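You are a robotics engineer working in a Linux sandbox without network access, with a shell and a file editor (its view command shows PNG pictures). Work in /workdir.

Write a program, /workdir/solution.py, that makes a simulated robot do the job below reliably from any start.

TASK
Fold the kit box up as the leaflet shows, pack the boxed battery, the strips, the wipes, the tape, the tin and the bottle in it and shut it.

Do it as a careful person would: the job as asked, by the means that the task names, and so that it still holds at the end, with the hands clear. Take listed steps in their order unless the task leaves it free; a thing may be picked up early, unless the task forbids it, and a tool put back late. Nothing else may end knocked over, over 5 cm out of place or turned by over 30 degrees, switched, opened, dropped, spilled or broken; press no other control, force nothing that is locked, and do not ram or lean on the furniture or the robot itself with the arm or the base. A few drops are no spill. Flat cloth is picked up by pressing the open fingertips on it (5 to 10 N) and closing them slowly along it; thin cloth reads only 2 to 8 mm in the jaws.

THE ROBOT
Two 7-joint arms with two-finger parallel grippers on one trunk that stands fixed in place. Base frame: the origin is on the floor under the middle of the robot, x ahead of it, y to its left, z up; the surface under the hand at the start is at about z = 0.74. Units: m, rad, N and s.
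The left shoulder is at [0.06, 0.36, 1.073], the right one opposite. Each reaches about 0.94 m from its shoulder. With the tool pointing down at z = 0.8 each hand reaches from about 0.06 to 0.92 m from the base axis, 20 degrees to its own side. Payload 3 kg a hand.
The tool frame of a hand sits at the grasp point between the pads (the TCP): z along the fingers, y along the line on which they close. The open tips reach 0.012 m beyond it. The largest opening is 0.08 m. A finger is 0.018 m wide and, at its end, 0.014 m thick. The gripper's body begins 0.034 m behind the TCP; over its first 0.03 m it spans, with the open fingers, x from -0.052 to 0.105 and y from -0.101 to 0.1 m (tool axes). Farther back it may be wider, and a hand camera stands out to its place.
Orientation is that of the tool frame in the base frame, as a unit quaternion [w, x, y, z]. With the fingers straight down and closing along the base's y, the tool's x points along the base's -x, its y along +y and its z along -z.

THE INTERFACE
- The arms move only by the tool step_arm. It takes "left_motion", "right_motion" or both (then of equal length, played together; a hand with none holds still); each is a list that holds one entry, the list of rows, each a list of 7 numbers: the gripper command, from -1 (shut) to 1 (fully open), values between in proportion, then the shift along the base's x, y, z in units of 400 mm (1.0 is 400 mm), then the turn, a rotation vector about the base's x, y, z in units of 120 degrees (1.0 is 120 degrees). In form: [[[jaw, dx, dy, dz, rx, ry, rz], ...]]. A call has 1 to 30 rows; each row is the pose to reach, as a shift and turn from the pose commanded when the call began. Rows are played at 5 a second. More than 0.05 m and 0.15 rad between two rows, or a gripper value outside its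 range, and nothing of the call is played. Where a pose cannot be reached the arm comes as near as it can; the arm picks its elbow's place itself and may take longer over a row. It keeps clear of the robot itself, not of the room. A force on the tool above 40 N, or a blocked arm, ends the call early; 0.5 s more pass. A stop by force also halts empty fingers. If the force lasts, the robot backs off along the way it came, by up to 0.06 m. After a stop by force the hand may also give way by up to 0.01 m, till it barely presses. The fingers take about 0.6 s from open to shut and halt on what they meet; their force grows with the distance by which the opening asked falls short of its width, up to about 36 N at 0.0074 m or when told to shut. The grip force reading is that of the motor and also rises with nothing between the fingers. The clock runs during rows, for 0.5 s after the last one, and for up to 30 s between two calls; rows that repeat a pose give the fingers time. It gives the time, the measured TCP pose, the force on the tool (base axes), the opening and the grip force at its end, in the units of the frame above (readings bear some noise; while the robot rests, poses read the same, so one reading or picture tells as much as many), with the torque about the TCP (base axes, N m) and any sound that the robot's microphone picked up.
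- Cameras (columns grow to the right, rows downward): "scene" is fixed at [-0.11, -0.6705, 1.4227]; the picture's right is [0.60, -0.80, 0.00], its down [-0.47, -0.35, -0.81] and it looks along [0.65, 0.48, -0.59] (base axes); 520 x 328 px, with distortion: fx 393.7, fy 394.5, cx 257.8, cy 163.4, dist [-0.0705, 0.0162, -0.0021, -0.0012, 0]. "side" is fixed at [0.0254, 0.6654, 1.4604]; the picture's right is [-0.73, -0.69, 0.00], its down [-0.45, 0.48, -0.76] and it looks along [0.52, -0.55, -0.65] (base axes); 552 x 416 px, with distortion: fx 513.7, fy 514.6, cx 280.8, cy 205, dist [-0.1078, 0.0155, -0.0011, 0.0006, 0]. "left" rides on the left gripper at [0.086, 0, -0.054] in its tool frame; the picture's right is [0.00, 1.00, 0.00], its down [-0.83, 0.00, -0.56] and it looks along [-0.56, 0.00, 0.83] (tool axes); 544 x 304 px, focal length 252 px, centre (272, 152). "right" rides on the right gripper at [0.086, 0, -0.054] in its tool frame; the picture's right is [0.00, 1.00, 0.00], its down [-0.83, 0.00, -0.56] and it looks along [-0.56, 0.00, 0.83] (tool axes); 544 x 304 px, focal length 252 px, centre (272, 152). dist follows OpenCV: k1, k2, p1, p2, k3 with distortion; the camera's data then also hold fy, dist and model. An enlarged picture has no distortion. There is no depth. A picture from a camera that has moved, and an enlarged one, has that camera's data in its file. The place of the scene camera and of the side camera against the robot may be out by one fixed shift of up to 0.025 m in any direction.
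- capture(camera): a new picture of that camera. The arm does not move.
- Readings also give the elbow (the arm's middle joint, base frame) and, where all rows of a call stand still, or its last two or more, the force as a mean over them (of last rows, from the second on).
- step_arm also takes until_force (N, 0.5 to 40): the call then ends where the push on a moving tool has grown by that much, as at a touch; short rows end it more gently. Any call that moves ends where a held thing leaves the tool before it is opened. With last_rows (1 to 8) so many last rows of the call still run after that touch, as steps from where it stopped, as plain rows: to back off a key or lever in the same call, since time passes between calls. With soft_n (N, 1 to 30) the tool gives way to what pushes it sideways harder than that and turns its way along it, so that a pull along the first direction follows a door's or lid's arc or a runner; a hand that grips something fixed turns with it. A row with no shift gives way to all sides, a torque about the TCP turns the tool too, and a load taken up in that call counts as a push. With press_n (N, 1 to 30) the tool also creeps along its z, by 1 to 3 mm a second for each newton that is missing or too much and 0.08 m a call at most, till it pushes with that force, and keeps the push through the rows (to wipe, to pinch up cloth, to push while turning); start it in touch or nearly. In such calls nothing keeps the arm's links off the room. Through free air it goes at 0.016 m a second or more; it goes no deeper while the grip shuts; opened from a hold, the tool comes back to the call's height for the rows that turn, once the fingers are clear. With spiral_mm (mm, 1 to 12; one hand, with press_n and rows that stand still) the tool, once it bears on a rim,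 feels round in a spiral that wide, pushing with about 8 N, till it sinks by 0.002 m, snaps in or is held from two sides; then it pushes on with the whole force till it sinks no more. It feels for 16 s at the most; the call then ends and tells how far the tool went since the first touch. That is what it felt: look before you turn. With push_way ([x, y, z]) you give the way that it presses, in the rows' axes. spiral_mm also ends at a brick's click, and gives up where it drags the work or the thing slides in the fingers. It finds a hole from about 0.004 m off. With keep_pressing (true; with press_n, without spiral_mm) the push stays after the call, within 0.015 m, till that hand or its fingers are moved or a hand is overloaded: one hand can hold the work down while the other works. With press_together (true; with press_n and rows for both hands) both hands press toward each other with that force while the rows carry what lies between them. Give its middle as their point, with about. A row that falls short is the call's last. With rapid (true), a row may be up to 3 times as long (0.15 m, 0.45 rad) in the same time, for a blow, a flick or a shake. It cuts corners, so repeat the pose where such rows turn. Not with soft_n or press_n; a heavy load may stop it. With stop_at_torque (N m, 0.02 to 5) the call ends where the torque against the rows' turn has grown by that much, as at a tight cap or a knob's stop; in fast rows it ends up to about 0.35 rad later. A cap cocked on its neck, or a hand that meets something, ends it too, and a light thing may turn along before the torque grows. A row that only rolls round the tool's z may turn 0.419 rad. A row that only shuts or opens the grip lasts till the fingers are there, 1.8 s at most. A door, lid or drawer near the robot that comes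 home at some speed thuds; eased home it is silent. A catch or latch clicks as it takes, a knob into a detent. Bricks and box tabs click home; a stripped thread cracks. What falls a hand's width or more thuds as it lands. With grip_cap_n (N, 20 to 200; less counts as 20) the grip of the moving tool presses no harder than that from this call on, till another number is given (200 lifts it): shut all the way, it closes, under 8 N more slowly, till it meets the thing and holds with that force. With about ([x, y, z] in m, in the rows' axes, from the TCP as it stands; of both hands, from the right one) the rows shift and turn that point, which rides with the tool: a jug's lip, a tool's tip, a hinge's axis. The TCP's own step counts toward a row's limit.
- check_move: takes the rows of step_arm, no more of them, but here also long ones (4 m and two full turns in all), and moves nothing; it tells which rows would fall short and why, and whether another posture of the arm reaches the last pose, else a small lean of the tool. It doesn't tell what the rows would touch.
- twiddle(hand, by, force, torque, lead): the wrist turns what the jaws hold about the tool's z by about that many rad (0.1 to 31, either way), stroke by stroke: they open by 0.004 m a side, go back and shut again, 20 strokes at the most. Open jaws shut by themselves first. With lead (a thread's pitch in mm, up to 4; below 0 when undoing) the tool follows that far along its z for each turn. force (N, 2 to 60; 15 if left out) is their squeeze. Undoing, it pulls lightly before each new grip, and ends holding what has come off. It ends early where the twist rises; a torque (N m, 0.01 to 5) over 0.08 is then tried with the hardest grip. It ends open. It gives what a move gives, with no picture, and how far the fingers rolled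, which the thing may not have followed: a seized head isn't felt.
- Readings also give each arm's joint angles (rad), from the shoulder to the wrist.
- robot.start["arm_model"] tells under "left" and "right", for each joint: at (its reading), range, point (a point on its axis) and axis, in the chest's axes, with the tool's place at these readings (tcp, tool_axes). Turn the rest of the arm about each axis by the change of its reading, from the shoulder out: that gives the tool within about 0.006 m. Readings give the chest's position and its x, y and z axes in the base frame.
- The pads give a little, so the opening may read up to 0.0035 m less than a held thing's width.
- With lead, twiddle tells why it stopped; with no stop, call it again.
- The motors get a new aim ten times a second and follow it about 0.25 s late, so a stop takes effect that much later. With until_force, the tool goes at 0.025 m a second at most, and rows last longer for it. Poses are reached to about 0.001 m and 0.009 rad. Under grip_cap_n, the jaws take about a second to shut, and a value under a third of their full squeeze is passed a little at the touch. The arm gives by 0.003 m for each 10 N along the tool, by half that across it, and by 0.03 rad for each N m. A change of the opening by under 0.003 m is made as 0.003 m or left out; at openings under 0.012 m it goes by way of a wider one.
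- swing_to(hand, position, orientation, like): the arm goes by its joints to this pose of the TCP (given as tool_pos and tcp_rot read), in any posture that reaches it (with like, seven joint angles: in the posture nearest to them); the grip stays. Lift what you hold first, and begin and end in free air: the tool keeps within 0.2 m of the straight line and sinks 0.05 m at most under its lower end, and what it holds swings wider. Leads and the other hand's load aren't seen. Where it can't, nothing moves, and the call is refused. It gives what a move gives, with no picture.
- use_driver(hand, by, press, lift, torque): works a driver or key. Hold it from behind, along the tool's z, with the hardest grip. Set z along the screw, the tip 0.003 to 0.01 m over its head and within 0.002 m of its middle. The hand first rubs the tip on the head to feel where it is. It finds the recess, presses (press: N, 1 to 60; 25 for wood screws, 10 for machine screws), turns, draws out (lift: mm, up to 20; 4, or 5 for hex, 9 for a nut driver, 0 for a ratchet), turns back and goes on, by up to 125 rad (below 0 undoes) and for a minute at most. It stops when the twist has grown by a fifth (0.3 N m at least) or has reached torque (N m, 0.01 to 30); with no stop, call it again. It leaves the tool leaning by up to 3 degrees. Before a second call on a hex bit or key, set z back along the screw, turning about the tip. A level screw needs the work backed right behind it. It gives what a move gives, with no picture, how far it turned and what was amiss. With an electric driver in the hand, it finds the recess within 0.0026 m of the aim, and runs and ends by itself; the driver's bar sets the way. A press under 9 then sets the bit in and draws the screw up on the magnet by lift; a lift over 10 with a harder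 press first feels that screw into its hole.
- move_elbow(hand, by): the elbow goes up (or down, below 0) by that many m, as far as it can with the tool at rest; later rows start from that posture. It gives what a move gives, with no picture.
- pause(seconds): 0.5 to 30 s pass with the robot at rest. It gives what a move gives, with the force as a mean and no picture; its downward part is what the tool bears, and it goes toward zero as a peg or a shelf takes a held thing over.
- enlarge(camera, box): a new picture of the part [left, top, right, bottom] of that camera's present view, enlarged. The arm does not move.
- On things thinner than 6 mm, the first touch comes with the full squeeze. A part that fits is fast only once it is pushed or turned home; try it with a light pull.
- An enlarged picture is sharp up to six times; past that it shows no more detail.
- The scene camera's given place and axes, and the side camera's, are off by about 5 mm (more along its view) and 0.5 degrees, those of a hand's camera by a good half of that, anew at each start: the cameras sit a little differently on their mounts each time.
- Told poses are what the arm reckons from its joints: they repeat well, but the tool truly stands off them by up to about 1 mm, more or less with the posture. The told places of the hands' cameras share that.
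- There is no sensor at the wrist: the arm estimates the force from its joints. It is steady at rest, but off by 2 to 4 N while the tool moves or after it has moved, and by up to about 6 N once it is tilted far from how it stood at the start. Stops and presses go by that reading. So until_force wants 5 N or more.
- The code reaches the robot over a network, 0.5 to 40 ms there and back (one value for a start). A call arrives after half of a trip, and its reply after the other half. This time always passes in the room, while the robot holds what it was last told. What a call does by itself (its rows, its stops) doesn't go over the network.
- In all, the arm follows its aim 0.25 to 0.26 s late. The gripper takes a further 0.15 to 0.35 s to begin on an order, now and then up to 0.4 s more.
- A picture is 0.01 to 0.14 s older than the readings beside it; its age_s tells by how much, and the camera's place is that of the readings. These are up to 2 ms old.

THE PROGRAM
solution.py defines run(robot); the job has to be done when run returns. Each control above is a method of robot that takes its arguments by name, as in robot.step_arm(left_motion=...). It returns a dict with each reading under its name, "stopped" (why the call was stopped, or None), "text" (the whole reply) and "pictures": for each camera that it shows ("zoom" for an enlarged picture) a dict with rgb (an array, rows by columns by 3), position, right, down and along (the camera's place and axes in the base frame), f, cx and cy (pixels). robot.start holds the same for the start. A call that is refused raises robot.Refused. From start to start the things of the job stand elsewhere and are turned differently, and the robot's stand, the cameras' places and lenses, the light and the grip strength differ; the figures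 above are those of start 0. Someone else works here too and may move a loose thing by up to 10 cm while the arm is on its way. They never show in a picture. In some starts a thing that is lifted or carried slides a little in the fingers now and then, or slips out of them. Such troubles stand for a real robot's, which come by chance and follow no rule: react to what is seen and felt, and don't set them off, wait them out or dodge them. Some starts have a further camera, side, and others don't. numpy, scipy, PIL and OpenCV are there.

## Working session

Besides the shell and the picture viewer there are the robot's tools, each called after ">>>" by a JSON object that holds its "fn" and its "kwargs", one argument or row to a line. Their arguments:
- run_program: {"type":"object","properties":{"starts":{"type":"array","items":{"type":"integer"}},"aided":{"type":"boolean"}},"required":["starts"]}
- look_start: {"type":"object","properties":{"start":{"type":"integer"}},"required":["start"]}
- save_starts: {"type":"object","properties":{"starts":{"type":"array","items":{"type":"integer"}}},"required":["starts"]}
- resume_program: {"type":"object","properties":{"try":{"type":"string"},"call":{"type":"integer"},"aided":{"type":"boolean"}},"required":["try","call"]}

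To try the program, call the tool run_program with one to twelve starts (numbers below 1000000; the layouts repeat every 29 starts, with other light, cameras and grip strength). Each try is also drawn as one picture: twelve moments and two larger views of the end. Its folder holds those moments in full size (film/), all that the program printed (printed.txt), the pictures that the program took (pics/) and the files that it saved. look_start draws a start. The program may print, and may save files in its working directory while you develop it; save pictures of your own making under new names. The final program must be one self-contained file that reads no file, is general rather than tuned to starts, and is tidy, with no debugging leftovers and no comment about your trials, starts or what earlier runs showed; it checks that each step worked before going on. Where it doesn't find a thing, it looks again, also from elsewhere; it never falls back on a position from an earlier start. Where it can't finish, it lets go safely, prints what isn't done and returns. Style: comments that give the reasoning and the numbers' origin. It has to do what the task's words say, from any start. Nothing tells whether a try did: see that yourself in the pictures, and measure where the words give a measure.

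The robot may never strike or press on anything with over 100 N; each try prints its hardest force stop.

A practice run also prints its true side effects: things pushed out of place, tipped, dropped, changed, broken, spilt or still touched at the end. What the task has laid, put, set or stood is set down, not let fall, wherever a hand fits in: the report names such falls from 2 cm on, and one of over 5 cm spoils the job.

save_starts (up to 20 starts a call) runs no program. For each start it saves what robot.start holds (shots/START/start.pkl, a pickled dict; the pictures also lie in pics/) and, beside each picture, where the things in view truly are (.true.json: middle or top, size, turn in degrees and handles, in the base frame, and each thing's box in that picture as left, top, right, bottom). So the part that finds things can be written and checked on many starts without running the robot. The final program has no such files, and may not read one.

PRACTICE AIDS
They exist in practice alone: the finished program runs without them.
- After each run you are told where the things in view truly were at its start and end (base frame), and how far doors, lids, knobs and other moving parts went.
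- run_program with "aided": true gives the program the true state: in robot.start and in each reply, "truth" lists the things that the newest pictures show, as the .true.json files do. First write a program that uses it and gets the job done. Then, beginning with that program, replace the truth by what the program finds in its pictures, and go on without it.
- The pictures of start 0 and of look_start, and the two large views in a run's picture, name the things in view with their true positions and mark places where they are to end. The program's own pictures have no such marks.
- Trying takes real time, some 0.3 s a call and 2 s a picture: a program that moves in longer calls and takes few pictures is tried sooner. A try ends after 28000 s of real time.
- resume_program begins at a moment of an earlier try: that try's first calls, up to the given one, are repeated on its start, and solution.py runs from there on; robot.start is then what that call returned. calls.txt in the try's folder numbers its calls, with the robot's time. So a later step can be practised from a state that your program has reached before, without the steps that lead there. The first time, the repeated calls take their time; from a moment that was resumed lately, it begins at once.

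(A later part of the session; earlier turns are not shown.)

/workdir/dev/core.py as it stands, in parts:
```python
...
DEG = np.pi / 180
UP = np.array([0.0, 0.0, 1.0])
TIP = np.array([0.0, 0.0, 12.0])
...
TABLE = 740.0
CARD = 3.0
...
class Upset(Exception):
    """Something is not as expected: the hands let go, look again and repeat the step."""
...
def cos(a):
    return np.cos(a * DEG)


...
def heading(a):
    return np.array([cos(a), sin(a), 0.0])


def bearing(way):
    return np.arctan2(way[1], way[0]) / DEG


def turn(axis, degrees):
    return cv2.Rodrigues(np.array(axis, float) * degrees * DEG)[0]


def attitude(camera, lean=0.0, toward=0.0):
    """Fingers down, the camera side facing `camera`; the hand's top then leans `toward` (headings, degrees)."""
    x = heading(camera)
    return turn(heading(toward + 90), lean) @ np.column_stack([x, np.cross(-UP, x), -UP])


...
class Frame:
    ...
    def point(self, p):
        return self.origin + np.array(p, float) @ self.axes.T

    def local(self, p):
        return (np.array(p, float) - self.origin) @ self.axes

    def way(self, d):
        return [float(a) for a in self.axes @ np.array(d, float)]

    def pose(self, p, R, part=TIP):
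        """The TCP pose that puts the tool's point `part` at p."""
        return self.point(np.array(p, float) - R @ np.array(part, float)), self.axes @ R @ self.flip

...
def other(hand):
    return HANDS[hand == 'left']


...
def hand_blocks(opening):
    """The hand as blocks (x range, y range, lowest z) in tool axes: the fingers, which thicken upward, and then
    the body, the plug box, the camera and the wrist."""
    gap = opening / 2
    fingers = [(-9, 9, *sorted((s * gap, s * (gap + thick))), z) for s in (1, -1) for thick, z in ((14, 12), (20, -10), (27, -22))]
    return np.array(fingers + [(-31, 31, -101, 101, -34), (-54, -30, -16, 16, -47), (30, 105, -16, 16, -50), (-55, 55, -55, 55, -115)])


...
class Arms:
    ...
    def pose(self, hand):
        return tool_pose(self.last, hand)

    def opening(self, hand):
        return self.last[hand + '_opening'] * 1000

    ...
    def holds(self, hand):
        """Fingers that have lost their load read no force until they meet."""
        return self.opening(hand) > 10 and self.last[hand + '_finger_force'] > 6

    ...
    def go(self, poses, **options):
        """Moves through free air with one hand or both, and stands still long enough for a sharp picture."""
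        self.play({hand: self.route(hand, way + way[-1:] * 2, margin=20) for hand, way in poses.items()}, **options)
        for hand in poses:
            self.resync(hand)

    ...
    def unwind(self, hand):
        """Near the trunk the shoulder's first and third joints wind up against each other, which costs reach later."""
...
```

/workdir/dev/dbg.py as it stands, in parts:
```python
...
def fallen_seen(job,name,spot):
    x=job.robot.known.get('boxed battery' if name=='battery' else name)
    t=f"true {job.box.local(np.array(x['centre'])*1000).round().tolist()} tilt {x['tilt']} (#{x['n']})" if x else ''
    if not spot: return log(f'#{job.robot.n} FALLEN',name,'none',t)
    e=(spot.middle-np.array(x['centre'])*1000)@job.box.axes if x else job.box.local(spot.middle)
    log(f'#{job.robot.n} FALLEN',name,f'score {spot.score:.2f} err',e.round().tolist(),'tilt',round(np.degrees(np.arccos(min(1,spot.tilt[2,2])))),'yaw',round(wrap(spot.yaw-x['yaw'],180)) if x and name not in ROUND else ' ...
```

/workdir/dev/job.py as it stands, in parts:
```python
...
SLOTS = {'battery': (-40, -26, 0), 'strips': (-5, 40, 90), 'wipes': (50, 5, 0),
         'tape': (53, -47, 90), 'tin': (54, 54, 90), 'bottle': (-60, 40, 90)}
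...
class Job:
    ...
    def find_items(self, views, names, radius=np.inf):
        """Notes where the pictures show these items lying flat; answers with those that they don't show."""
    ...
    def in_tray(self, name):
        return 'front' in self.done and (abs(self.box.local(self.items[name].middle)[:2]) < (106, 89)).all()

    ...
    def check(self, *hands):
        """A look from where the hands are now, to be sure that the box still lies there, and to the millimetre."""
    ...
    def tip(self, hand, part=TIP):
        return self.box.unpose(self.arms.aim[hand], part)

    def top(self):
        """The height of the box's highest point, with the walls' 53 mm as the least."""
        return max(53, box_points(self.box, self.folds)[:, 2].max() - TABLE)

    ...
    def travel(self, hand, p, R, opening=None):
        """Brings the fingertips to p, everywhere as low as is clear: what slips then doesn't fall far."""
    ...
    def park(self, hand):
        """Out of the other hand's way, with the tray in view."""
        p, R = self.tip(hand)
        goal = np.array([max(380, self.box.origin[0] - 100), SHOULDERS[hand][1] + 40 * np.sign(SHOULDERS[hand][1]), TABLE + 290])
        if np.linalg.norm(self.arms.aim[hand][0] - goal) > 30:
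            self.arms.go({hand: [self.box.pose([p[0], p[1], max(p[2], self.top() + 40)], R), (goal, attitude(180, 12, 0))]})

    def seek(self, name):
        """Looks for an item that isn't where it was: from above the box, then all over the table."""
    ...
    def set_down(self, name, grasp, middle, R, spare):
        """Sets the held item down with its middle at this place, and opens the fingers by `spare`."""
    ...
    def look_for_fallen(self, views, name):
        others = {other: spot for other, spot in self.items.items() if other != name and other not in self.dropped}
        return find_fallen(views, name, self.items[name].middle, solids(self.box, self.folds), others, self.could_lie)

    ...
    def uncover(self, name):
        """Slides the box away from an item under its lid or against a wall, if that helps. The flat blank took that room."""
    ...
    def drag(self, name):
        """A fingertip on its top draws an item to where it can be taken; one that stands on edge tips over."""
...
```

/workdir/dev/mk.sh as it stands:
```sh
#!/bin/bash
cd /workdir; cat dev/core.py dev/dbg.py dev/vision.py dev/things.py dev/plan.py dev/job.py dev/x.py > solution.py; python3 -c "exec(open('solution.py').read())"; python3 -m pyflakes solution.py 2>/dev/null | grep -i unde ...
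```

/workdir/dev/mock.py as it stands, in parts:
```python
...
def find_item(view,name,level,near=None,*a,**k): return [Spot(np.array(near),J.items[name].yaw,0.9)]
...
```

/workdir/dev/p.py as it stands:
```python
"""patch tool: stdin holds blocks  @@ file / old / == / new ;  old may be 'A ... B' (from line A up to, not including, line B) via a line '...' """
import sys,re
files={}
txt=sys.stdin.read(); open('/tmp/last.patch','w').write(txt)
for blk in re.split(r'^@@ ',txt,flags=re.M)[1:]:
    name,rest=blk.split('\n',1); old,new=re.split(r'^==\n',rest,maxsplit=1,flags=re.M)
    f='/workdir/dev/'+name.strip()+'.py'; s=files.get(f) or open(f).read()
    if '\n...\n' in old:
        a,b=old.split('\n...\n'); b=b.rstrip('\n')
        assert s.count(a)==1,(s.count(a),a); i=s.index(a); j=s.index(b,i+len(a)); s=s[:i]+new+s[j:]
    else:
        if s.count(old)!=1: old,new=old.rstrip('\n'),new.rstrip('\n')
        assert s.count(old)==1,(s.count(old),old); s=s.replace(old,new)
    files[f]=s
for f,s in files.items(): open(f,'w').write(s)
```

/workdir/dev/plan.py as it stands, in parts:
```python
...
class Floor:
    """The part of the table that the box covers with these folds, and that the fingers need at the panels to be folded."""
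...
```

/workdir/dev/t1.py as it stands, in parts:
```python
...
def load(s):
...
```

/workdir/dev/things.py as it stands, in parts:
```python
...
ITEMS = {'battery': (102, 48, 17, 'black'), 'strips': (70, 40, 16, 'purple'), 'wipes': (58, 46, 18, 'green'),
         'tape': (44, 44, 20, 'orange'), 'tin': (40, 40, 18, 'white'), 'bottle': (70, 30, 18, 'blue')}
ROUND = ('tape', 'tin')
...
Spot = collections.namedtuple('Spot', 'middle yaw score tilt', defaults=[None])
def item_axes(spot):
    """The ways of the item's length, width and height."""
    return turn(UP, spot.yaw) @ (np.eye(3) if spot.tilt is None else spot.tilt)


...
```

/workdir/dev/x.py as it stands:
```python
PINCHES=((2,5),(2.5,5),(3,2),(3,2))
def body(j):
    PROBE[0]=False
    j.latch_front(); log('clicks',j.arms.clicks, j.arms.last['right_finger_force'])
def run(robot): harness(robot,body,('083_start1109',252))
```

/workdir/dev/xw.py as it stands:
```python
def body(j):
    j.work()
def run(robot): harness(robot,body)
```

```bash
cd /workdir; cat dev/plan.py
```

```text
def find_clutter(views, box, leaflet, edge, items):
    """Whatever else stands on the table, as columns of points: places where no picture shows the plain top."""
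    xs, ys = np.arange(edge[0] + 30, 1000, 12.0), np.arange(-850, 750, 12.0)
    odd = seen = 0
    for view in views:
        free = view.plan(view.free, xs, ys, TABLE) > 0.99
        other = (np.ptp(view.rgb, axis=2) > 0.25 * view.light) | (abs(view.light - 1) > 0.35)
        odd, seen = odd + free * (view.plan(filled(other), xs, ys, TABLE) > 0.5), seen + free
    cells = block(xs, ys, (TABLE,))[((odd == seen) & (seen > 1)).ravel()]
    cells = cells[(leaflet.gap(cells) > 40) & (Floor({}).gap(box.local(cells)) > 25)]
    for name, spot in items.items():
        cells = cells[np.linalg.norm(cells - spot.middle, axis=1) > ITEMS[name][0] * 0.6 + 25]
    return np.vstack([cells + UP * w for w in (20, 70, 130)])


# ---------------------------------------------------------------- making room

# Where the finger comes down beside each panel's free edge (u range, v range).
FINGER_ROOM = {'near side': ((156, 182), (-85, 85)), 'far side': ((-182, -156), (-85, 50)),
               'near wing': ((143, 176), (238, 286)), 'far wing': ((-169, -143), (192, 292)),
               'front': ((-16, 16), (-240, -194)), 'flap': ((-20, 20), (348, 378))}
# Where each step takes a hand (0: F, 1: B) farthest out and nearest to the leaflet: fingertips and camera's heading.
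FAR_WORK = (('far side', 0, (-173, 35, 0), 0), ('far front ear', 0, (-108, -124, 20), -90), ('far back ear', 1, (-108, 124, 20), 90),
            ('near wing', 0, (-82, 140, 0), -90), ('far wing', 1, (-160, 276, 0), 0),
            ('lid', 0, (-60, 40, 10), -90), ('lid', 1, (-60, 40, 10), -90), ('lid', 1, (-40, -26, 10), 0))
# Where they come nearest to the shoulders.
NEAR_WORK = (('near front ear', 0, (108, -124, 0)), ('near wing', 1, (166, 274, 0)), ('lid', 1, (0, 300, 0)))
# With the fingers straight down at the table, the wrist gets about 805 mm from the shoulder's axis.
REACH = 785


class Floor:
    """The part of the table that the box covers with these folds, and that the fingers need at the panels to be folded."""

    def __init__(self, folds=None, to_fold=()):
        free, origin = np.ones((400, 500), np.uint8), Frame(0, 0, 0)
        card = [] if folds is None else [origin.local(s) for s in solids(origin, folds)]
        for corners in card + [block(*FINGER_ROOM[n], (0,)) for n in to_fold if n in FINGER_ROOM]:
            cv2.fillConvexPoly(free, cv2.convexHull(np.int32(np.round(corners[:, 1::-1] / 2 + 200))), 0)
        self.map = np.minimum(cv2.distanceTransform(free, cv2.DIST_L2, 5), 500) * 2

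    def gap(self, local):
        cell = np.clip(np.int32(np.round(local[..., :2] / 2 + 200)), 0, (399, 499))
        return self.map[cell[..., 0], cell[..., 1]]


def box_points(place, folds):
    """Points along all the panels' rims, and all over the back wall and the lid."""
    frames = unfold(place, folds)
    faces = [(name, block(range(-95, 96, 10), range(*vs, 10), (0,))) for name, vs in (('back', (95, 139)), ('lid', (145, 307)))]
    return np.vstack([points @ frames[name][0].T + frames[name][1] for name, points in [(n, RIMS[n][0]) for n in frames] + faces])


def slide_way(start, goal, share):
    """Places (x, y, yaw) on the way from one to the other."""
    return start + (goal - start) * share


def plan_place(box, folds, to_fold, leaflet, edge, span, items, misses):
    """The best place to work on the box, away from those where the arms fell short, and the items that lie in the way."""
    square, may_move = 0 if box.mirror else 180, 'near side' not in to_fold
    now = np.r_[box.origin[:2], square + wrap(box.yaw - square)]
    places = np.vstack([now, block(np.arange(380, 650, 8), np.arange(-168, 170, 12), square + np.arange(-12, 13, 3)) if may_move else now])
    side = np.array([-1.0 if box.mirror else 1.0, 1])

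    def spin(points, yaws):
        c, s = cos(yaws)[:, None], sin(yaws)[:, None]
        return np.stack([c * points[..., 0] - s * points[..., 1], s * points[..., 0] + c * points[..., 1]], -1)

    def placed(local, where=places):
        local = np.array(local, float)
        flat = spin(local[:, :2] * side, where[:, 2]) + where[:, None, :2]
        return np.concatenate([flat, np.broadcast_to(TABLE + local[:, 2:], flat.shape[:2] + (1,))], -1)

    def on_table(local):
        points = placed(local)
        return (points[..., 0] - edge[0] - edge[1] * points[..., 1]).min(1)

    def short(value, needed, wanted):
        # The place that the box has is judged 6 mm more leniently, or it would be moved again and again.
        return 100 * (value + 6 * (np.arange(len(value)) == 0) < needed) + np.maximum(wanted - value, 0) / 12

    work = [(HANDS[int(k != box.mirror)], p, camera) for name, k, p, camera in FAR_WORK if name in to_fold]
    cost = short(leaflet.gap(placed(np.vstack([hand_corners(p, attitude(camera)) for _, p, camera in work]))).min(1), 10, 25)
    cost += short(on_table([(106, -89, 0), (106, 89, 0), (70, 300, 0)]), 10, 30)
    ends = placed([(0, -195, 0), (0, 340, 0)])[..., 1]
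    cost += short(np.minimum(ends - span[0], span[1] - ends).min(1), -60, -20)
    for hand in HANDS:
        wrists = placed([p for mine, p, _ in work if mine == hand])[..., :2]
        cost += 1.5 * short(REACH - np.linalg.norm(wrists - SHOULDERS[hand], axis=2).max(1), 0, 60)
    for name, k, p in NEAR_WORK:
        reach = np.linalg.norm(placed([p])[:, 0, :2] - SHOULDERS[HANDS[int(k != box.mirror)]], axis=1)
        cost += 1.5 * short(reach, 266, 310) * (name in to_fold)
    # Turned too far one way, the arms would meet at the far side; the other way and close to the trunk, at the near wing.
    askew = (places[:, 2] - square) * side[0]
    cost += 100 * (abs(askew - 5) > 11.5) + 30 * (askew > (places[:, 0] - 395) / 8) * ('near wing' in to_fold)
    cost += (askew / 8) ** 2 + ((places[:, 1] * side[0] - 50) / 80) ** 2
    # Close to its shoulder, B's wrist swings out into F's way to the far side.
    cost += 30 * (np.linalg.norm(places[:, :2] - SHOULDERS[HANDS[not box.mirror]], axis=1) < 510) * ('far side' in to_fold)
    cost += sum(60 * np.exp(-((places[:, :2] - miss[:2]) ** 2).sum(1) / 40 ** 2) for miss in misses)
    cost[0] -= 4 if 'far side' in to_fold else 10
    best = np.argsort(cost)[:1500]
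    places, cost = places[best], cost[best]

    # Card that starts nearer than 8 mm to something must only not come any nearer.
    body, room, shares = Floor(folds), Floor(None, to_fold if may_move else to_fold[:1]), np.linspace(0, 1, 9)
    outline = box.local(box_points(box, folds))[::6]
    gaps = np.array([leaflet.gap(placed(outline, slide_way(now, places, k))).min(1) for k in shares])
    cost += 20 * np.maximum(np.minimum(gaps[0] - 1, 8) - gaps, 0).max(0)
    blocked = {}
    for name, spot in items.items():
        def gap(floor, where):
            return floor.gap(spin(item_points(name, spot)[:, :2] - where[:, None, :2], -where[:, 2]) * side).min(1)
        gaps = np.array([gap(body, slide_way(now, places, k)) for k in shares])
        blocked[name] = (gaps.min(0) < np.clip(gaps[0] - 1, 1, 8)) & (best != 0) | (gap(room, places) < 4)
        cost += 5 * blocked[name]
    k = cost.argmin()
    return Frame(*places[k], box.mirror) if best[k] else box, [name for name in items if blocked[name][k]], cost[k]
```

```bash
cd /workdir; cp -r dev tmp/dev_083 2>/dev/null; python3 dev/p.py <<'E'
@@ things
            shown = [parts[0][(rim > T1) | (parts[0][:, 2] > 0) & (R[2, 2] > T2)]]
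==
            shown = [parts[0][(rim > 0.35) | (parts[0][:, 2] > 0) & (R[2, 2] > 0.35)]]
@@ things
min(np.hypot(*R[2, :2]), T4)
==
min(np.hypot(*R[2, :2]), 0.4)
@@ things
        doubt = max(T5 * foot, -40 * foot) + T3 * length * width * tilt
==
        doubt = max(8 * foot, -40 * foot) + 0.2 * length * width * tilt
@@ core
    gap = opening / 2
...
    return np.array(fingers
==
    # The room between the fingers counts too: a wall that stands there would be gripped along with an item.
    fingers = [(-9, 9, -opening / 2 - thick, opening / 2 + thick, z) for thick, z in ((14, 12), (20, -10), (27, -22))]
@@ core
            if re.search(r'4[\d, ]* at its end', self.last['text']):
==
            folded = why == 'out of reach' and max(self.last[hand + '_joint angles'][3] for hand in routes) > 2.95
            if folded or re.search(r'4[\d, ]* at its end', self.last['text']):
@@ job
        if name in ROUND:
            sides = [(a, width, abs(np.arcsin(heading(a + 90) @ axes[:, 2] * 0.999)) / DEG) for a in range(0, 360, 15)]
...
        grasps, best = [], None
==
        ways = [(2, height, (0,))] * (axes[2, 2] < 0.6) + [(0, length, (0,))] * (name in ('wipes', 'strips'))
        sides = [(bearing(axes[:, k]) + a + skew, size, np.hypot(skew, np.arcsin(axes[2, k] * 0.999) / DEG))
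                 for k, size, skews in [(1, width, (0, 16, -16))] * (name not in ROUND) + ways for a in (90, 270) for skew in skews]
        if name in ROUND:
            sides += [(a, width, abs(np.arcsin(heading(a + 90) @ axes[:, 2] * 0.999)) / DEG) for a in range(0, 360, 15)]
@@ job
        # A flat item hangs 10 mm below the fingertips at most, a tilted one 30.
...
        corners, line = np.array([q, p])
==
        blocks, lowest = hand_blocks(arms.opening(hand) if name else 80), 70
        if name:
            # A flat item hangs 10 mm below the fingertips at most, a tilted one 30.
            x, y, low = (ITEMS[name][0] / 2 + 3, arms.opening(hand) / 2 + 3, 10) if self.items[name].tilt is None else (55, 36, 30)
            blocks, lowest = np.vstack([blocks, (-x, x, -y, y, TIP[2] + low)]), 35 + low
@@ job
            for tip[2] in TABLE + np.arange(load[0][4] + 23 if name else 70, 330, 8):
==
            for tip[2] in TABLE + np.arange(lowest, 330, 8):
@@ job
        arms.go({hand: [(tip - T @ TIP, T, opening) for tip, T in zip([*tips, p], [*turns, R])]}, carrying=bool(name))
==
        # The arm follows late and would cut the corner, so it stays for a row before it goes down.
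        down = [(tip, R) for tip in np.linspace(tips[-1], p, 2 + int((tips[-1, 2] - p[2]) / 15))]
        arms.go({hand: [(tip - T @ TIP, T, opening) for tip, T in [*zip(tips, turns), *down]]}, carrying=bool(name))
@@ job
            self.arms.go({hand: [self.box.pose([p[0], p[1], max(p[2], self.top() + 40)], R), (goal, attitude(180, 12, 0))]})
==
            self.arms.go({hand: [self.box.pose([p[0], p[1], max(p[2], self.top() + 40)], R), (goal, attitude(180, 12, 0))]})
            self.arms.unwind(hand)
@@ job
            if not spots:
                self.seek(name)
                continue
            self.items[name] = seen_at
==
            if not spots and name in self.dropped:
                # It may lie upside down; its shape has just been seen there.
                return grasp
            if not spots:
                self.seek(name)
                continue
            self.items[name] = seen_at
@@ job
        self.travel(hand, np.r_[middle[:2], TABLE + 72], R)
...
        if not arms.holds(hand):
==
        tcp = middle + UP * grasp.rise - R @ TIP
        # The way ends with the item's foot 6 mm above its neighbours' tops, unless it hangs askew or may come to lie on them.
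        self.travel(hand, tcp + R @ TIP + UP * (62 if tilted or self.attempt > 2 else 26), R)
@@ job
        if not tilted:
            self.dropped.discard(name)
        self.items[name] = Spot(middle, bearing(R[:, 0])
==
        self.items[name] = Spot(middle, bearing(R[:, 0])
@@ job
        camera += (90 if camera % 360 < 180 else -90) * (grasp.width != ITEMS[name][1])
        self.set_down(name, grasp, places[k], turn(UP, camera - bearing(grasp.R[:, 0])) @ grasp.R, 14)
==
        camera += (90 if camera % 360 < 180 else -90) * (grasp.width != ITEMS[name][1])
        R, across = grasp.R, grasp.R[:, 1]
        if spot.tilt is not None and grasp.width != height:
            # The hand leans to level the item, by no more than keeps its camera above the other items.
            mine, its = [np.arctan2(np.cross(UP, way) @ across, way[2]) / DEG for way in (-R[:, 2], item_axes(spot)[:, 2])]
            R = turn(across, np.clip(mine - its, -20, 20) - mine) @ R
        self.set_down(name, grasp, places[k], turn(UP, camera - bearing(R[:, 0])) @ R, 14)
@@ job
            self.find_items(views, [packed for packed in self.done if packed in ITEMS], 40)
            spot = self.look_for_fallen(views, name)
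            fallen_seen(self, name, spot)  # DEV
            if not spot or spot.score < 0.55:
                self.seek(name)
                continue
==
            self.find_items(views, [packed for packed in self.done if packed in ITEMS], 40)
            spot = self.look_for_fallen(views, name)
            fallen_seen(self, name, spot)  # DEV
            self.park(hand)
            # A poor match is believed only if the item isn't seen anywhere else.
            if (not spot or spot.score < 0.55) and self.seek(name):
                continue
            if not spot or spot.score < 0.45:
                break
@@ job
            if not self.find_items(views, [name], np.inf if stations else 200):
                return
        raise Upset(f'the {name} is not seen')
==
            if not self.find_items(views, [name], np.inf if stations else 200):
                return True
        return False
@@ job
            if not spots:
                self.seek(name)
                continue
            self.items[name] = seen_at
==
            if not spots:
                if self.seek(name):
                    continue
                break
            self.items[name] = seen_at
@@ job
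            if not free or level < 0.6:
                self.drag(name)
            elif level < cos(20) or spot.middle[2] > lying + 7 or Floor(self.folds).gap(self.box.local(spot.middle)) < 10:
==
            if not free or level < 0.6 and room > 30:
                self.drag(name)
            elif level < cos(20) or spot.middle[2] > lying + 7 or room < 10:
@@ job
            if outside and not free and self.uncover(name):
==
            room = Floor(self.folds).gap(self.box.local(spot.middle))
            if outside and not free and self.uncover(name):
@@ job
        if name not in self.items:
            self.seek(name)
==
        if name not in self.items:
            if not self.seek(name):
                raise Upset(f'no picture shows the {name}')
            self.clutter = away_from(self.clutter, name, self.items[name])
@@ job
        u, v, along = SLOTS[name]
        middle = self.box.point([u, v, CARD + ITEMS[name][2] / 2])
==
        if not self.in_tray(name):
            self.check(other(grasp.hand))
        u, v, along = SLOTS[name]
        middle = self.box.point([u, v, CARD + ITEMS[name][2] / 2])
@@ job
        view = self.view(grasp.hand)
        spots = [s for s in find_item(view, name, self.items[name].middle[2]
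==
        self.dropped.discard(name)
        view = self.view(grasp.hand)
        spots = [s for s in find_item(view, name, self.items[name].middle[2]
@@ job
                with contextlib.suppress(Upset):
                    self.seek(name)
==
                self.seek(name)
@@ plan
    for name, spot in items.items():
        cells = cells[np.linalg.norm(cells - spot.middle, axis=1) > ITEMS[name][0] * 0.6 + 25]
    return np.vstack([cells + UP * w for w in (20, 70, 130)])
==
    for name, spot in items.items():
        cells = away_from(cells, name, spot)
    return np.vstack([cells + UP * w for w in (20, 70, 130)])


def away_from(points, name, spot):
    """The points that are neither the item nor its shadow."""
    return points[np.linalg.norm((points - spot.middle)[:, :2], axis=1) > ITEMS[name][0] * 0.6 + 25]
E
grep -n "self.seek" dev/job.py; sed -n '/    def pack/,/    def count_items/p' dev/job.py; cp dev/xw.py dev/x.py; bash dev/mk.sh; python3 dev/mock.py 0 4 22 6
```

```text
743:                if self.seek(name):
866:            if (not spot or spot.score < 0.55) and self.seek(name):
948:            if not self.seek(name):
983:                self.seek(name)
    def pack(self, name):
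        if name not in self.items:
            if not self.seek(name):
                raise Upset(f'no picture shows the {name}')
            self.clutter = away_from(self.clutter, name, self.items[name])
        grasp = self.choose_grasp(name, self.items[name])
        if self.in_place(name) or grasp.cost > TOO_DEAR and self.in_tray(name):
            return
        if not grasp.plain:
            self.put_aside(name, self.box)
        grasp = self.pick(name)
        if not grasp.plain:
            raise Upset(f'the {name} has moved to an awkward place')
        if not self.in_tray(name):
            self.check(other(grasp.hand))
        u, v, along = SLOTS[name]
        middle = self.box.point([u, v, CARD + ITEMS[name][2] / 2])
        poses = [self.box.pose([u, v, CARD + GRIP_HEIGHT], attitude(camera)) for camera in {along, -along}]
        # Of the two ways round, the hand takes the one that its wrist has room for and that keeps its camera off the lid.
        lid = box_points(self.box, self.folds)
        self.set_down(name, grasp, middle, min(poses, key=lambda pose: abs(wrist_roll(grasp.hand, pose))
                                               + 140 * (gap_to(lid, pose, hand_blocks(0)[-4:]) < 3))[1], 5)
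        self.dropped.discard(name)
        view = self.view(grasp.hand)
        spots = [s for s in find_item(view, name, self.items[name].middle[2] - ITEMS[name][2] / 2, middle, 20) if s.score > 0.55]
        item_seen(self, name, spots, view)  # DEV
        self.items[name] = spots[0] if spots else self.items[name]
        if not self.in_place(name):
            raise Upset(f'the {name} is not in its place')

    def count_items(self):
09:00:55Traceback (most recent call last):
  File "/workdir/dev/mock.py", line 55, in <module>
    J.work(); print(s,'done',len(J.done),'of',len(STEPS),'t=%.0f'%R.t,'calls',spy.n,'cpu %.0f'%(time.time()-t0))
    ~~~~~~^^
  File "solution.py", line 2196, in work
  File "solution.py", line 2177, in step
  File "solution.py", line 1684, in make_room
  File "solution.py", line 1882, in put_aside
  File "solution.py", line 1737, in choose_grasp
TypeError: can't multiply sequence by non-int of type 'numpy.bool'
```

```bash
cd /workdir; python3 dev/p.py <<'E'
@@ job
[(2, height, (0,))] * (axes[2, 2] < 0.6)
==
[(2, height, (0,))] * bool(axes[2, 2] < 0.6)
E
bash dev/mk.sh; python3 dev/mock.py 0 4 22 6; cp dev/xd.py dev/x.py; bash dev/mk.sh
```

```text
09:01:06
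0 done 20 of 20 t=818 calls 393 cpu 8
4 done 20 of 20 t=814 calls 391 cpu 8
22 done 20 of 20 t=850 calls 412 cpu 9
6 done 20 of 20 t=819 calls 397 cpu 8
09:01:41
```

>>> {"fn": "run_program", "kwargs": {
  "starts": [1113,1114,1115,1116,1117,1118,1119,1120,1121,1122,1123,1124],
  "aided": true
}}

```text
start 1113: the program ran to its end; ended at 1273 s after 692 calls; force stops 1, the hardest at 40 N; side effects: none; picture: runs/085_start1113/film.png
truly, at the start (base frame, m): kit box middle [0.483, 0.124, 0.741], turned 178.0 degrees; boxed battery middle [0.723, 0.428, 0.748], turned -13.0 degrees; kit box inside top [0.483, 0.122, 0.743], turned 178.0 degrees; strips middle [0.671, -0.378, 0.748], turned 90.0 degrees; wipes middle [0.601, 0.38, 0.749], turned 157.0 degrees; tape middle [0.579, -0.272, 0.75], turned -169.0 degrees; tin middle [0.461, 0.417, 0.749], turned -79.0 degrees; bottle middle [0.393, -0.352, 0.749], turned 70.0 degrees; kit box left lid wing middle [0.598, -0.106, 0.741], turned to 0.0 degrees (shut 90.0, open 0.0); kit box lid flap middle [0.474, -0.204, 0.741], turned to 0.0 degrees (shut 90.0, open 0.0); kit box inner wall middle [0.488, 0.294, 0.741], turned to -0.0 degrees (shut 90.0, open 0.0); kit box wall top middle [0.487, 0.266, 0.741], turned to -0.0 degrees (shut 90.0, open 0.0); kit box front wall middle [0.486, 0.238, 0.741], turned to -0.0 degrees (shut 90.0, open 0.0); kit box lid middle [0.477, -0.1, 0.741], turned to 0.0 degrees (shut 90.0, open 0.0); kit box left front ear middle [0.618, 0.235, 0.741], turned to -0.0 degrees (shut 90.0, open 0.0); kit box right front ear middle [0.355, 0.242, 0.741], turned to -0.0 degrees (shut 90.0, open 0.0)
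truly, at the end (base frame, m): kit box middle [0.481, 0.121, 0.741], turned 179.0 degrees; boxed battery middle [0.522, 0.146, 0.751], turned -1.0 degrees; kit box inside top [0.481, 0.119, 0.743], turned 179.0 degrees; wipes middle [0.43, 0.115, 0.752], turned 179.0 degrees; tape middle [0.428, 0.168, 0.753], turned -47.0 degrees; tin middle [0.426, 0.066, 0.752], turned -141.0 degrees; bottle middle [0.539, 0.081, 0.752], turned 89.0 degrees; kit box wall top middle [0.482, 0.207, 0.792], turned to 89.2 degrees (shut 90.0, open 0.0); kit box right front ear middle [0.405, 0.208, 0.767], turned to 89.6 degrees (shut 90.0, open 0.0); kit box lid flap middle [0.482, 0.199, 0.774], turned to 88.4 degrees (shut 90.0, open 0.0); kit box right lid wing middle [0.379, 0.119, 0.774], turned to 88.1 degrees (shut 90.0, open 0.0); kit box front wall middle [0.483, 0.211, 0.767], turned to 89.4 degrees (shut 90.0, open 0.0); kit box inner wall middle [0.482, 0.203, 0.767], turned to 90.0 degrees (shut 90.0, open 0.0); kit box lid middle [0.481, 0.114, 0.793], turned to 91.1 degrees (shut 90.0, open 0.0); kit box right side middle [0.374, 0.123, 0.767], turned to 89.2 degrees (shut 90.0, open 0.0); kit box right back ear middle [0.401, 0.037, 0.767], turned to 91.6 degrees (shut 90.0, open 0.0)
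truly, parts that move: kit box left lid wing turns from 90 (shut) to 0 (open) degrees: 0 at the start, 0 to 160 on the way, 94 at the end; kit box lid flap turns from 90 (shut) to 0 (open) degrees: 0 at the start, 0 to 129.1 on the way, 88.4 at the end; kit box inner wall turns from 90 (shut) to 0 (open) degrees: -0 at the start, -3.4 to 102.6 on the way, 90 at the end; kit box wall top turns from 90 (shut) to 0 (open) degrees: -0 at the start, -0.3 to 98 on the way, 89.2 at the end; kit box front wall turns from 90 (shut) to 0 (open) degrees: -0 at the start, -1.4 to 91.4 on the way, 89.4 at the end; kit box lid turns from 90 (shut) to 0 (open) degrees: 0 at the start, -1.5 to 91.1 on the way, 91.1 at the end; kit box left front ear turns from 90 (shut) to 0 (open) degrees: -0 at the start, -21.2 to 152 on the way, 89.6 at the end; kit box right front ear turns from 90 (shut) to 0 (open) degrees: -0 at the start, -42.9 to 146.3 on the way, 89.6 at the end

start 1114: the program ran to its end; ended at 1651 s after 872 calls; force stops 0; side effects: none; picture: runs/085_start1114/film.png
truly, at the start (base frame, m): kit box middle [0.507, 0.083, 0.742], turned 155.0 degrees; boxed battery middle [0.439, 0.413, 0.748], turned 34.0 degrees; kit box inside top [0.506, 0.082, 0.743], turned 155.0 degrees; strips middle [0.45, -0.421, 0.748], turned 61.0 degrees; wipes middle [0.667, 0.324, 0.749], turned 60.0 degrees; tape middle [0.488, -0.509, 0.75], turned 145.0 degrees; tin middle [0.577, 0.434, 0.749], turned -131.0 degrees; bottle middle [0.583, -0.418, 0.749], turned 139.0 degrees; kit box inner wall middle [0.58, 0.238, 0.742], turned to 0.0 degrees (shut 90.0, open 0.0); kit box left lid wing middle [0.521, -0.173, 0.741], turned to 0.0 degrees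 (shut 90.0, open 0.0); kit box wall top middle [0.568, 0.212, 0.742], turned to 0.0 degrees (shut 90.0, open 0.0); kit box front wall middle [0.556, 0.187, 0.742], turned to -0.0 degrees (shut 90.0, open 0.0); kit box left front ear middle [0.675, 0.132, 0.742], turned to -0.0 degrees (shut 90.0, open 0.0); kit box left back ear middle [0.578, -0.076, 0.741], turned to 0.0 degrees (shut 90.0, open 0.0); box leaflet middle [0.785, 0.036, 0.873], turned -96.0 degrees; kit box right front ear middle [0.437, 0.243, 0.742], turned to 0.0 degrees (shut 90.0, open 0.0)
truly, at the end (base frame, m): kit box middle [0.461, 0.117, 0.741], turned 176.0 degrees; boxed battery middle [0.502, 0.138, 0.751], turned -4.0 degrees; kit box inside top [0.461, 0.115, 0.743], turned 176.0 degrees; strips middle [0.462, 0.077, 0.751], turned 86.0 degrees; wipes middle [0.408, 0.114, 0.752], turned -4.0 degrees; tape middle [0.411, 0.167, 0.753], turned -129.0 degrees; tin middle [0.401, 0.062, 0.752], turned 122.0 degrees; bottle middle [0.516, 0.07, 0.752], turned 86.0 degrees; kit box wall top middle [0.467, 0.203, 0.792], turned to 87.9 degrees (shut 90.0, open 0.0); kit box right front ear middle [0.39, 0.208, 0.767], turned to 89.6 degrees (shut 90.0, open 0.0); kit box lid flap middle [0.467, 0.195, 0.773], turned to 88.0 degrees (shut 90.0, open 0.0); kit box right lid wing middle [0.358, 0.121, 0.773], turned to 87.8 degrees (shut 90.0, open 0.0); kit box front wall middle [0.467, 0.206, 0.767], turned to 89.4 degrees (shut 90.0, open 0.0); kit box inner wall middle [0.467, 0.199, 0.767], turned to 91.3 degrees (shut 90.0, open 0.0); kit box lid middle [0.461, 0.11, 0.792], turned to 91.6 degrees (shut 90.0, open 0.0); kit box right side middle [0.355, 0.124, 0.767], turned to 89.2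 degrees (shut 90.0, open 0.0)
truly, parts that move: kit box inner wall turns from 90 (shut) to 0 (open) degrees: 0 at the start, -2.9 to 102.3 on the way, 91.3 at the end; kit box left lid wing turns from 90 (shut) to 0 (open) degrees: 0 at the start, 0 to 160.1 on the way, 94.1 at the end; kit box wall top turns from 90 (shut) to 0 (open) degrees: 0 at the start, -0.1 to 97.8 on the way, 87.9 at the end; kit box front wall turns from 90 (shut) to 0 (open) degrees: -0 at the start, -4.1 to 91.7 on the way, 89.4 at the end; kit box left front ear turns from 90 (shut) to 0 (open) degrees: -0 at the start, -23.1 to 149 on the way, 89.6 at the end; kit box left back ear turns from 90 (shut) to 0 (open) degrees: 0 at the start, -8.5 to 156.2 on the way, 91.6 at the end; kit box right front ear turns from 90 (shut) to 0 (open) degrees: 0 at the start, -42.4 to 150.4 on the way, 89.6 at the end; kit box lid flap turns from 90 (shut) to 0 (open) degrees: -0 at the start, -0 to 127.2 on the way, 88 at the end

start 1115: the program ran to its end; ended at 1180 s after 651 calls; force stops 0; side effects: none; picture: runs/085_start1115/film.png
truly, at the start (base frame, m): kit box middle [0.539, 0.025, 0.741], turned -157.0 degrees; boxed battery middle [0.667, 0.312, 0.748], turned -70.0 degrees; kit box inside top [0.54, 0.023, 0.743], turned -157.0 degrees; strips middle [0.841, -0.237, 0.748], turned -173.0 degrees; wipes middle [0.487, 0.377, 0.749], turned -10.0 degrees; tape middle [0.461, -0.293, 0.75], turned -123.0 degrees; tin middle [0.527, 0.474, 0.749], turned 70.0 degrees; bottle middle [0.609, -0.38, 0.749], turned 107.0 degrees; kit box inner wall middle [0.472, 0.181, 0.741], turned to -0.0 degrees (shut 90.0, open 0.0); kit box wall top middle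 [0.483, 0.156, 0.741], turned to -0.0 degrees (shut 90.0, open 0.0); kit box front wall middle [0.494, 0.13, 0.741], turned to -0.0 degrees (shut 90.0, open 0.0); kit box left front ear middle [0.615, 0.182, 0.741], turned to -0.0 degrees (shut 90.0, open 0.0); kit box lid flap middle [0.669, -0.276, 0.741], turned to 0.0 degrees (shut 90.0, open 0.0); kit box right front ear middle [0.373, 0.078, 0.741], turned to -0.0 degrees (shut 90.0, open 0.0); kit box lid middle [0.628, -0.18, 0.741], turned to 0.0 degrees (shut 90.0, open 0.0); kit box right lid wing middle [0.517, -0.231, 0.741], turned to 0.0 degrees (shut 90.0, open 0.0)
truly, at the end (base frame, m): kit box middle [0.545, 0.1, 0.741], turned -176.0 degrees; boxed battery middle [0.583, 0.129, 0.751], turned 7.0 degrees; kit box inside top [0.545, 0.098, 0.743], turned -176.0 degrees; strips middle [0.551, 0.064, 0.751], turned -86.0 degrees; wipes middle [0.493, 0.09, 0.752], turned 5.0 degrees; tape middle [0.488, 0.143, 0.753], turned -72.0 degrees; tin middle [0.495, 0.04, 0.752], turned -149.0 degrees; bottle middle [0.606, 0.069, 0.752], turned -85.0 degrees; kit box wall top middle [0.539, 0.185, 0.792], turned to 88.5 degrees (shut 90.0, open 0.0); kit box right front ear middle [0.461, 0.18, 0.767], turned to 89.6 degrees (shut 90.0, open 0.0); kit box lid flap middle [0.539, 0.177, 0.773], turned to 88.1 degrees (shut 90.0, open 0.0); kit box right lid wing middle [0.443, 0.089, 0.773], turned to 88.7 degrees (shut 90.0, open 0.0); kit box front wall middle [0.538, 0.189, 0.767], turned to 89.4 degrees (shut 90.0, open 0.0); kit box inner wall middle [0.539, 0.182, 0.767], turned to 90.7 degrees (shut 90.0, open 0.0); kit box lid middle [0.545, 0.093, 0.793], turned to 91.5 degrees (shut 90.0,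 open 0.0); kit box right side middle [0.438, 0.092, 0.767], turned to 89.2 degrees (shut 90.0, open 0.0)
truly, parts that move: kit box inner wall turns from 90 (shut) to 0 (open) degrees: -0 at the start, -3.4 to 107.7 on the way, 90.7 at the end; kit box wall top turns from 90 (shut) to 0 (open) degrees: -0 at the start, -0.3 to 97.8 on the way, 88.5 at the end; kit box front wall turns from 90 (shut) to 0 (open) degrees: -0 at the start, -1 to 90.9 on the way, 89.4 at the end; kit box left front ear turns from 90 (shut) to 0 (open) degrees: -0 at the start, -18.6 to 153 on the way, 89.6 at the end; kit box lid flap turns from 90 (shut) to 0 (open) degrees: 0 at the start, 0 to 127.1 on the way, 88.1 at the end; kit box right front ear turns from 90 (shut) to 0 (open) degrees: -0 at the start, -24.7 to 152.4 on the way, 89.6 at the end; kit box lid turns from 90 (shut) to 0 (open) degrees: 0 at the start, -0.1 to 91.5 on the way, 91.5 at the end; kit box right lid wing turns from 90 (shut) to 0 (open) degrees: 0 at the start, -0.1 to 164.2 on the way, 88.7 at the end

start 1116: the program ran to its end; ended at 1496 s after 779 calls; force stops 0; side effects: kit screws was dropped, not set down; tin was let fall 5 cm into its place; picture: runs/085_start1116/film.png
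truly, at the start (base frame, m): kit box middle [0.49, -0.039, 0.741], turned -156.0 degrees; boxed battery middle [0.624, 0.322, 0.748], turned -1.0 degrees; kit box inside top [0.491, -0.041, 0.743], turned -156.0 degrees; strips middle [0.757, -0.367, 0.748], turned -58.0 degrees; wipes middle [0.736, 0.315, 0.749], turned -80.0 degrees; tape middle [0.402, -0.34, 0.75], turned 12.0 degrees; tin middle [0.464, 0.224, 0.749], turned -71.0 degrees; bottle middle [0.47, -0.441, 0.749], turned 133.0 degrees; kit box lid flap middle [0.622, -0.339, 0.741], turned to 0.0 degrees (shut 90.0, open 0.0); kit box right lid wing middle [0.47, -0.295, 0.741], turned to 0.0 degrees (shut 90.0, open 0.0); kit box lid middle [0.58, -0.244, 0.741], turned to 0.0 degrees (shut 90.0, open 0.0); kit box left front ear middle [0.564, 0.119, 0.741], turned to -0.0 degrees (shut 90.0, open 0.0); kit box wall top middle [0.433, 0.092, 0.741], turned to -0.0 degrees (shut 90.0, open 0.0); kit box inner wall middle [0.422, 0.117, 0.741], turned to -0.0 degrees (shut 90.0, open 0.0); kit box front wall middle [0.444, 0.066, 0.741], turned to -0.0 degrees (shut 90.0, open 0.0); kit box back wall middle [0.536, -0.144, 0.741], turned to -0.0 degrees (shut 90.0, open 0.0)
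truly, at the end (base frame, m): kit box middle [0.467, 0.083, 0.741], turned 180.0 degrees; boxed battery middle [0.505, 0.11, 0.751], turned -1.0 degrees; kit box inside top [0.467, 0.081, 0.743], turned 180.0 degrees; strips middle [0.449, 0.049, 0.751], turned 62.0 degrees; wipes middle [0.404, 0.084, 0.752], turned -5.0 degrees; tape middle [0.413, 0.129, 0.753], turned -164.0 degrees; tin middle [0.396, 0.036, 0.752], turned -3.0 degrees; bottle middle [0.525, 0.042, 0.752], turned -89.0 degrees; kit box wall top middle [0.467, 0.169, 0.792], turned to 88.4 degrees (shut 90.0, open 0.0); kit box right front ear middle [0.39, 0.169, 0.767], turned to 89.6 degrees (shut 90.0, open 0.0); kit box lid flap middle [0.467, 0.161, 0.771], turned to 87.6 degrees (shut 90.0, open 0.0); kit box right lid wing middle [0.367, 0.079, 0.772], turned to 96.0 degrees (shut 90.0, open 0.0); kit box front wall middle [0.467, 0.172, 0.767], turned to 89.4 degrees (shut 90.0, open 0.0); kit box inner wall middle [0.467, 0.165, 0.767], turned to 90.8 degrees (shut 90.0, open 0.0); kit box lid middle [0.467, 0.076, 0.792], turned to 92.1 degrees (shut 90.0, open 0.0); kit box right side middle [0.36, 0.083, 0.767], turned to 89.3 degrees (shut 90.0, open 0.0)
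truly, parts that move: kit box lid flap turns from 90 (shut) to 0 (open) degrees: 0 at the start, 0 to 127.1 on the way, 87.6 at the end; kit box right lid wing turns from 90 (shut) to 0 (open) degrees: 0 at the start, 0 to 163.2 on the way, 96 at the end; kit box lid turns from 90 (shut) to 0 (open) degrees: 0 at the start, -0.2 to 92.1 on the way, 92.1 at the end; kit box left front ear turns from 90 (shut) to 0 (open) degrees: -0 at the start, -23.6 to 152.2 on the way, 89.6 at the end; kit box wall top turns from 90 (shut) to 0 (open) degrees: -0 at the start, -0.3 to 98 on the way, 88.4 at the end; kit box inner wall turns from 90 (shut) to 0 (open) degrees: -0 at the start, -3.2 to 105.8 on the way, 90.8 at the end; kit box front wall turns from 90 (shut) to 0 (open) degrees: -0 at the start, -1.2 to 91.4 on the way, 89.4 at the end; kit box back wall turns from 90 (shut) to 0 (open) degrees: -0 at the start, -0.3 to 90.6 on the way, 87.7 at the end

start 1117: the program ran to its end; ended at 1435 s after 766 calls; force stops 0; side effects: kit battery was dropped, not set down; boxed battery was let fall 6 cm into its place; picture: runs/085_start1117/film.png
truly, at the start (base frame, m): kit box middle [0.5, -0.026, 0.741], turned 166.0 degrees; boxed battery middle [0.379, 0.337, 0.748], turned -161.0 degrees; kit box inside top [0.5, -0.027, 0.743], turned 166.0 degrees; strips middle [0.614, -0.402, 0.748], turned 168.0 degrees; wipes middle [0.56, 0.228, 0.749], turned -9.0 degrees; tape middle [0.387, -0.454, 0.75], turned 77.0 degrees; tin middle [0.445, 0.24, 0.749], turned -26.0 degrees; bottle middle [0.45, -0.582, 0.749], turned -73.0 degrees; kit box inner wall middle [0.542, 0.14, 0.741], turned to -0.0 degrees (shut 90.0, open 0.0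); kit box wall top middle [0.535, 0.113, 0.741], turned to -0.0 degrees (shut 90.0, open 0.0); kit box front wall middle [0.528, 0.085, 0.741], turned to -0.0 degrees (shut 90.0, open 0.0); kit box left front ear middle [0.656, 0.053, 0.741], turned to -0.0 degrees (shut 90.0, open 0.0); box leaflet middle [0.788, 0.008, 0.873], turned -91.0 degrees; kit box right front ear middle [0.401, 0.118, 0.741], turned to -0.0 degrees (shut 90.0, open 0.0); kit box lid middle [0.445, -0.242, 0.741], turned to 0.0 degrees (shut 90.0, open 0.0); kit box left lid wing middle [0.562, -0.275, 0.741], turned to 0.0 degrees (shut 90.0, open 0.0)
truly, at the end (base frame, m): kit box middle [0.475, -0.011, 0.741], turned -173.0 degrees; boxed battery middle [0.513, 0.019, 0.751], turned -173.0 degrees; kit box inside top [0.475, -0.013, 0.743], turned -173.0 degrees; wipes middle [0.425, -0.023, 0.752], turned 8.0 degrees; tin middle [0.427, -0.074, 0.752], turned -110.0 degrees; kit box wall top middle [0.465, 0.074, 0.792], turned to 88.2 degrees (shut 90.0, open 0.0); kit box right front ear middle [0.388, 0.065, 0.767], turned to 89.6 degrees (shut 90.0, open 0.0); kit box lid flap middle [0.466, 0.066, 0.773], turned to 88.1 degrees (shut 90.0, open 0.0); kit box right lid wing middle [0.374, -0.027, 0.773], turned to 88.9 degrees (shut 90.0, open 0.0); kit box front wall middle [0.464, 0.077, 0.767], turned to 89.4 degrees (shut 90.0, open 0.0); kit box inner wall middle [0.465, 0.07, 0.767], turned to 91.0 degrees (shut 90.0, open 0.0); kit box lid middle [0.476, -0.018, 0.793], turned to 91.5 degrees (shut 90.0, open 0.0); kit box right side middle [0.369, -0.024, 0.767], turned to 89.2 degrees (shut 90.0, open 0.0); kit box right back ear middle [0.407, -0.105, 0.767], turned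 to 91.3 degrees (shut 90.0, open 0.0); kit box back wall middle [0.486, -0.101, 0.767], turned to 87.6 degrees (shut 90.0, open 0.0); kit box left front ear middle [0.542, 0.083, 0.767], turned to 89.6 degrees (shut 90.0, open 0.0)
truly, parts that move: kit box inner wall turns from 90 (shut) to 0 (open) degrees: -0 at the start, -1.5 to 107 on the way, 91 at the end; kit box wall top turns from 90 (shut) to 0 (open) degrees: -0 at the start, -0.3 to 97.6 on the way, 88.2 at the end; kit box front wall turns from 90 (shut) to 0 (open) degrees: -0 at the start, -0.5 to 90.7 on the way, 89.4 at the end; kit box left front ear turns from 90 (shut) to 0 (open) degrees: -0 at the start, -24.4 to 148 on the way, 89.6 at the end; kit box right front ear turns from 90 (shut) to 0 (open) degrees: -0 at the start, -40.9 to 151.3 on the way, 89.6 at the end; kit box lid turns from 90 (shut) to 0 (open) degrees: 0 at the start, -3.2 to 91.5 on the way, 91.5 at the end; kit box left lid wing turns from 90 (shut) to 0 (open) degrees: 0 at the start, 0 to 159.9 on the way, 94.1 at the end; kit box lid flap turns from 90 (shut) to 0 (open) degrees: 0 at the start, 0 to 127.3 on the way, 88.1 at the end

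start 1118: the program ran to its end; ended at 1166 s after 638 calls; force stops 0; side effects: none; picture: runs/085_start1118/film.png
truly, at the start (base frame, m): kit box middle [0.593, 0.012, 0.741], turned 180.0 degrees; boxed battery middle [0.48, 0.324, 0.748], turned 20.0 degrees; kit box inside top [0.593, 0.011, 0.743], turned 180.0 degrees; strips middle [0.586, -0.398, 0.748], turned 163.0 degrees; wipes middle [0.604, 0.344, 0.749], turned -67.0 degrees; tape middle [0.477, -0.376, 0.75], turned -120.0 degrees; tin middle [0.771, 0.323, 0.749], turned 167.0 degrees; bottle middle [0.746, -0.332, 0.749], turned 89.0 degrees; kit box lid middle [0.592, -0.211, 0.741], turned to 0.0 degrees (shut 90.0, open 0.0); kit box lid flap middle [0.591, -0.316, 0.741], turned to 0.0 degrees (shut 90.0, open 0.0); kit box left lid wing middle [0.713, -0.215, 0.741], turned to 0.0 degrees (shut 90.0, open 0.0); kit box right lid wing middle [0.47, -0.214, 0.741], turned to 0.0 degrees (shut 90.0, open 0.0); kit box back wall middle [0.592, -0.102, 0.741], turned to -0.0 degrees (shut 90.0, open 0.0); kit box left back ear middle [0.724, -0.102, 0.741], turned to 0.0 degrees (shut 90.0, open 0.0); kit box right back ear middle [0.461, -0.101, 0.741], turned to 0.0 degrees (shut 90.0, open 0.0); kit box inner wall middle [0.594, 0.183, 0.741], turned to -0.0 degrees (shut 90.0, open 0.0)
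truly, at the end (base frame, m): kit box middle [0.514, 0.049, 0.741], turned -179.0 degrees; boxed battery middle [0.551, 0.074, 0.751], turned 1.0 degrees; kit box inside top [0.514, 0.047, 0.743], turned -179.0 degrees; strips middle [0.519, 0.009, 0.751], turned 92.0 degrees; wipes middle [0.463, 0.042, 0.752], turned 1.0 degrees; tape middle [0.458, 0.095, 0.753], turned -22.0 degrees; tin middle [0.46, -0.005, 0.752], turned 12.0 degrees; bottle middle [0.574, 0.011, 0.752], turned 90.0 degrees; kit box wall top middle [0.512, 0.135, 0.792], turned to 87.7 degrees (shut 90.0, open 0.0); kit box right front ear middle [0.435, 0.134, 0.767], turned to 89.6 degrees (shut 90.0, open 0.0); kit box lid flap middle [0.512, 0.127, 0.773], turned to 88.1 degrees (shut 90.0, open 0.0); kit box right lid wing middle [0.411, 0.044, 0.773], turned to 87.8 degrees (shut 90.0, open 0.0); kit box front wall middle [0.512, 0.138, 0.767], turned to 89.4 degrees (shut 90.0, open 0.0); kit box inner wall middle [0.512, 0.131, 0.767], turned to 91.5 degrees (shut 90.0, open 0.0); kit box lid middle [0.514, 0.042, 0.793], turned to 91.5 degrees (shut 90.0, open 0.0); kit box right side middle [0.407, 0.047, 0.767], turned to 89.2 degrees (shut 90.0, open 0.0)
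truly, parts that move: kit box lid turns from 90 (shut) to 0 (open) degrees: 0 at the start, -1.7 to 91.5 on the way, 91.5 at the end; kit box lid flap turns from 90 (shut) to 0 (open) degrees: 0 at the start, 0 to 128.6 on the way, 88.1 at the end; kit box left lid wing turns from 90 (shut) to 0 (open) degrees: 0 at the start, 0 to 159.4 on the way, 93.6 at the end; kit box right lid wing turns from 90 (shut) to 0 (open) degrees: 0 at the start, -0.1 to 162.1 on the way, 87.8 at the end; kit box back wall turns from 90 (shut) to 0 (open) degrees: -0 at the start, -0.8 to 90.6 on the way, 87.6 at the end; kit box left back ear turns from 90 (shut) to 0 (open) degrees: 0 at the start, -7.4 to 157 on the way, 91.2 at the end; kit box right back ear turns from 90 (shut) to 0 (open) degrees: 0 at the start, -16.1 to 157.2 on the way, 91 at the end; kit box inner wall turns from 90 (shut) to 0 (open) degrees: -0 at the start, -3 to 107 on the way, 91.5 at the end

start 1119: the program ran to its end; ended at 1403 s after 806 calls; force stops 0; side effects: boxed battery was let fall 5 cm into its place; picture: runs/085_start1119/film.png
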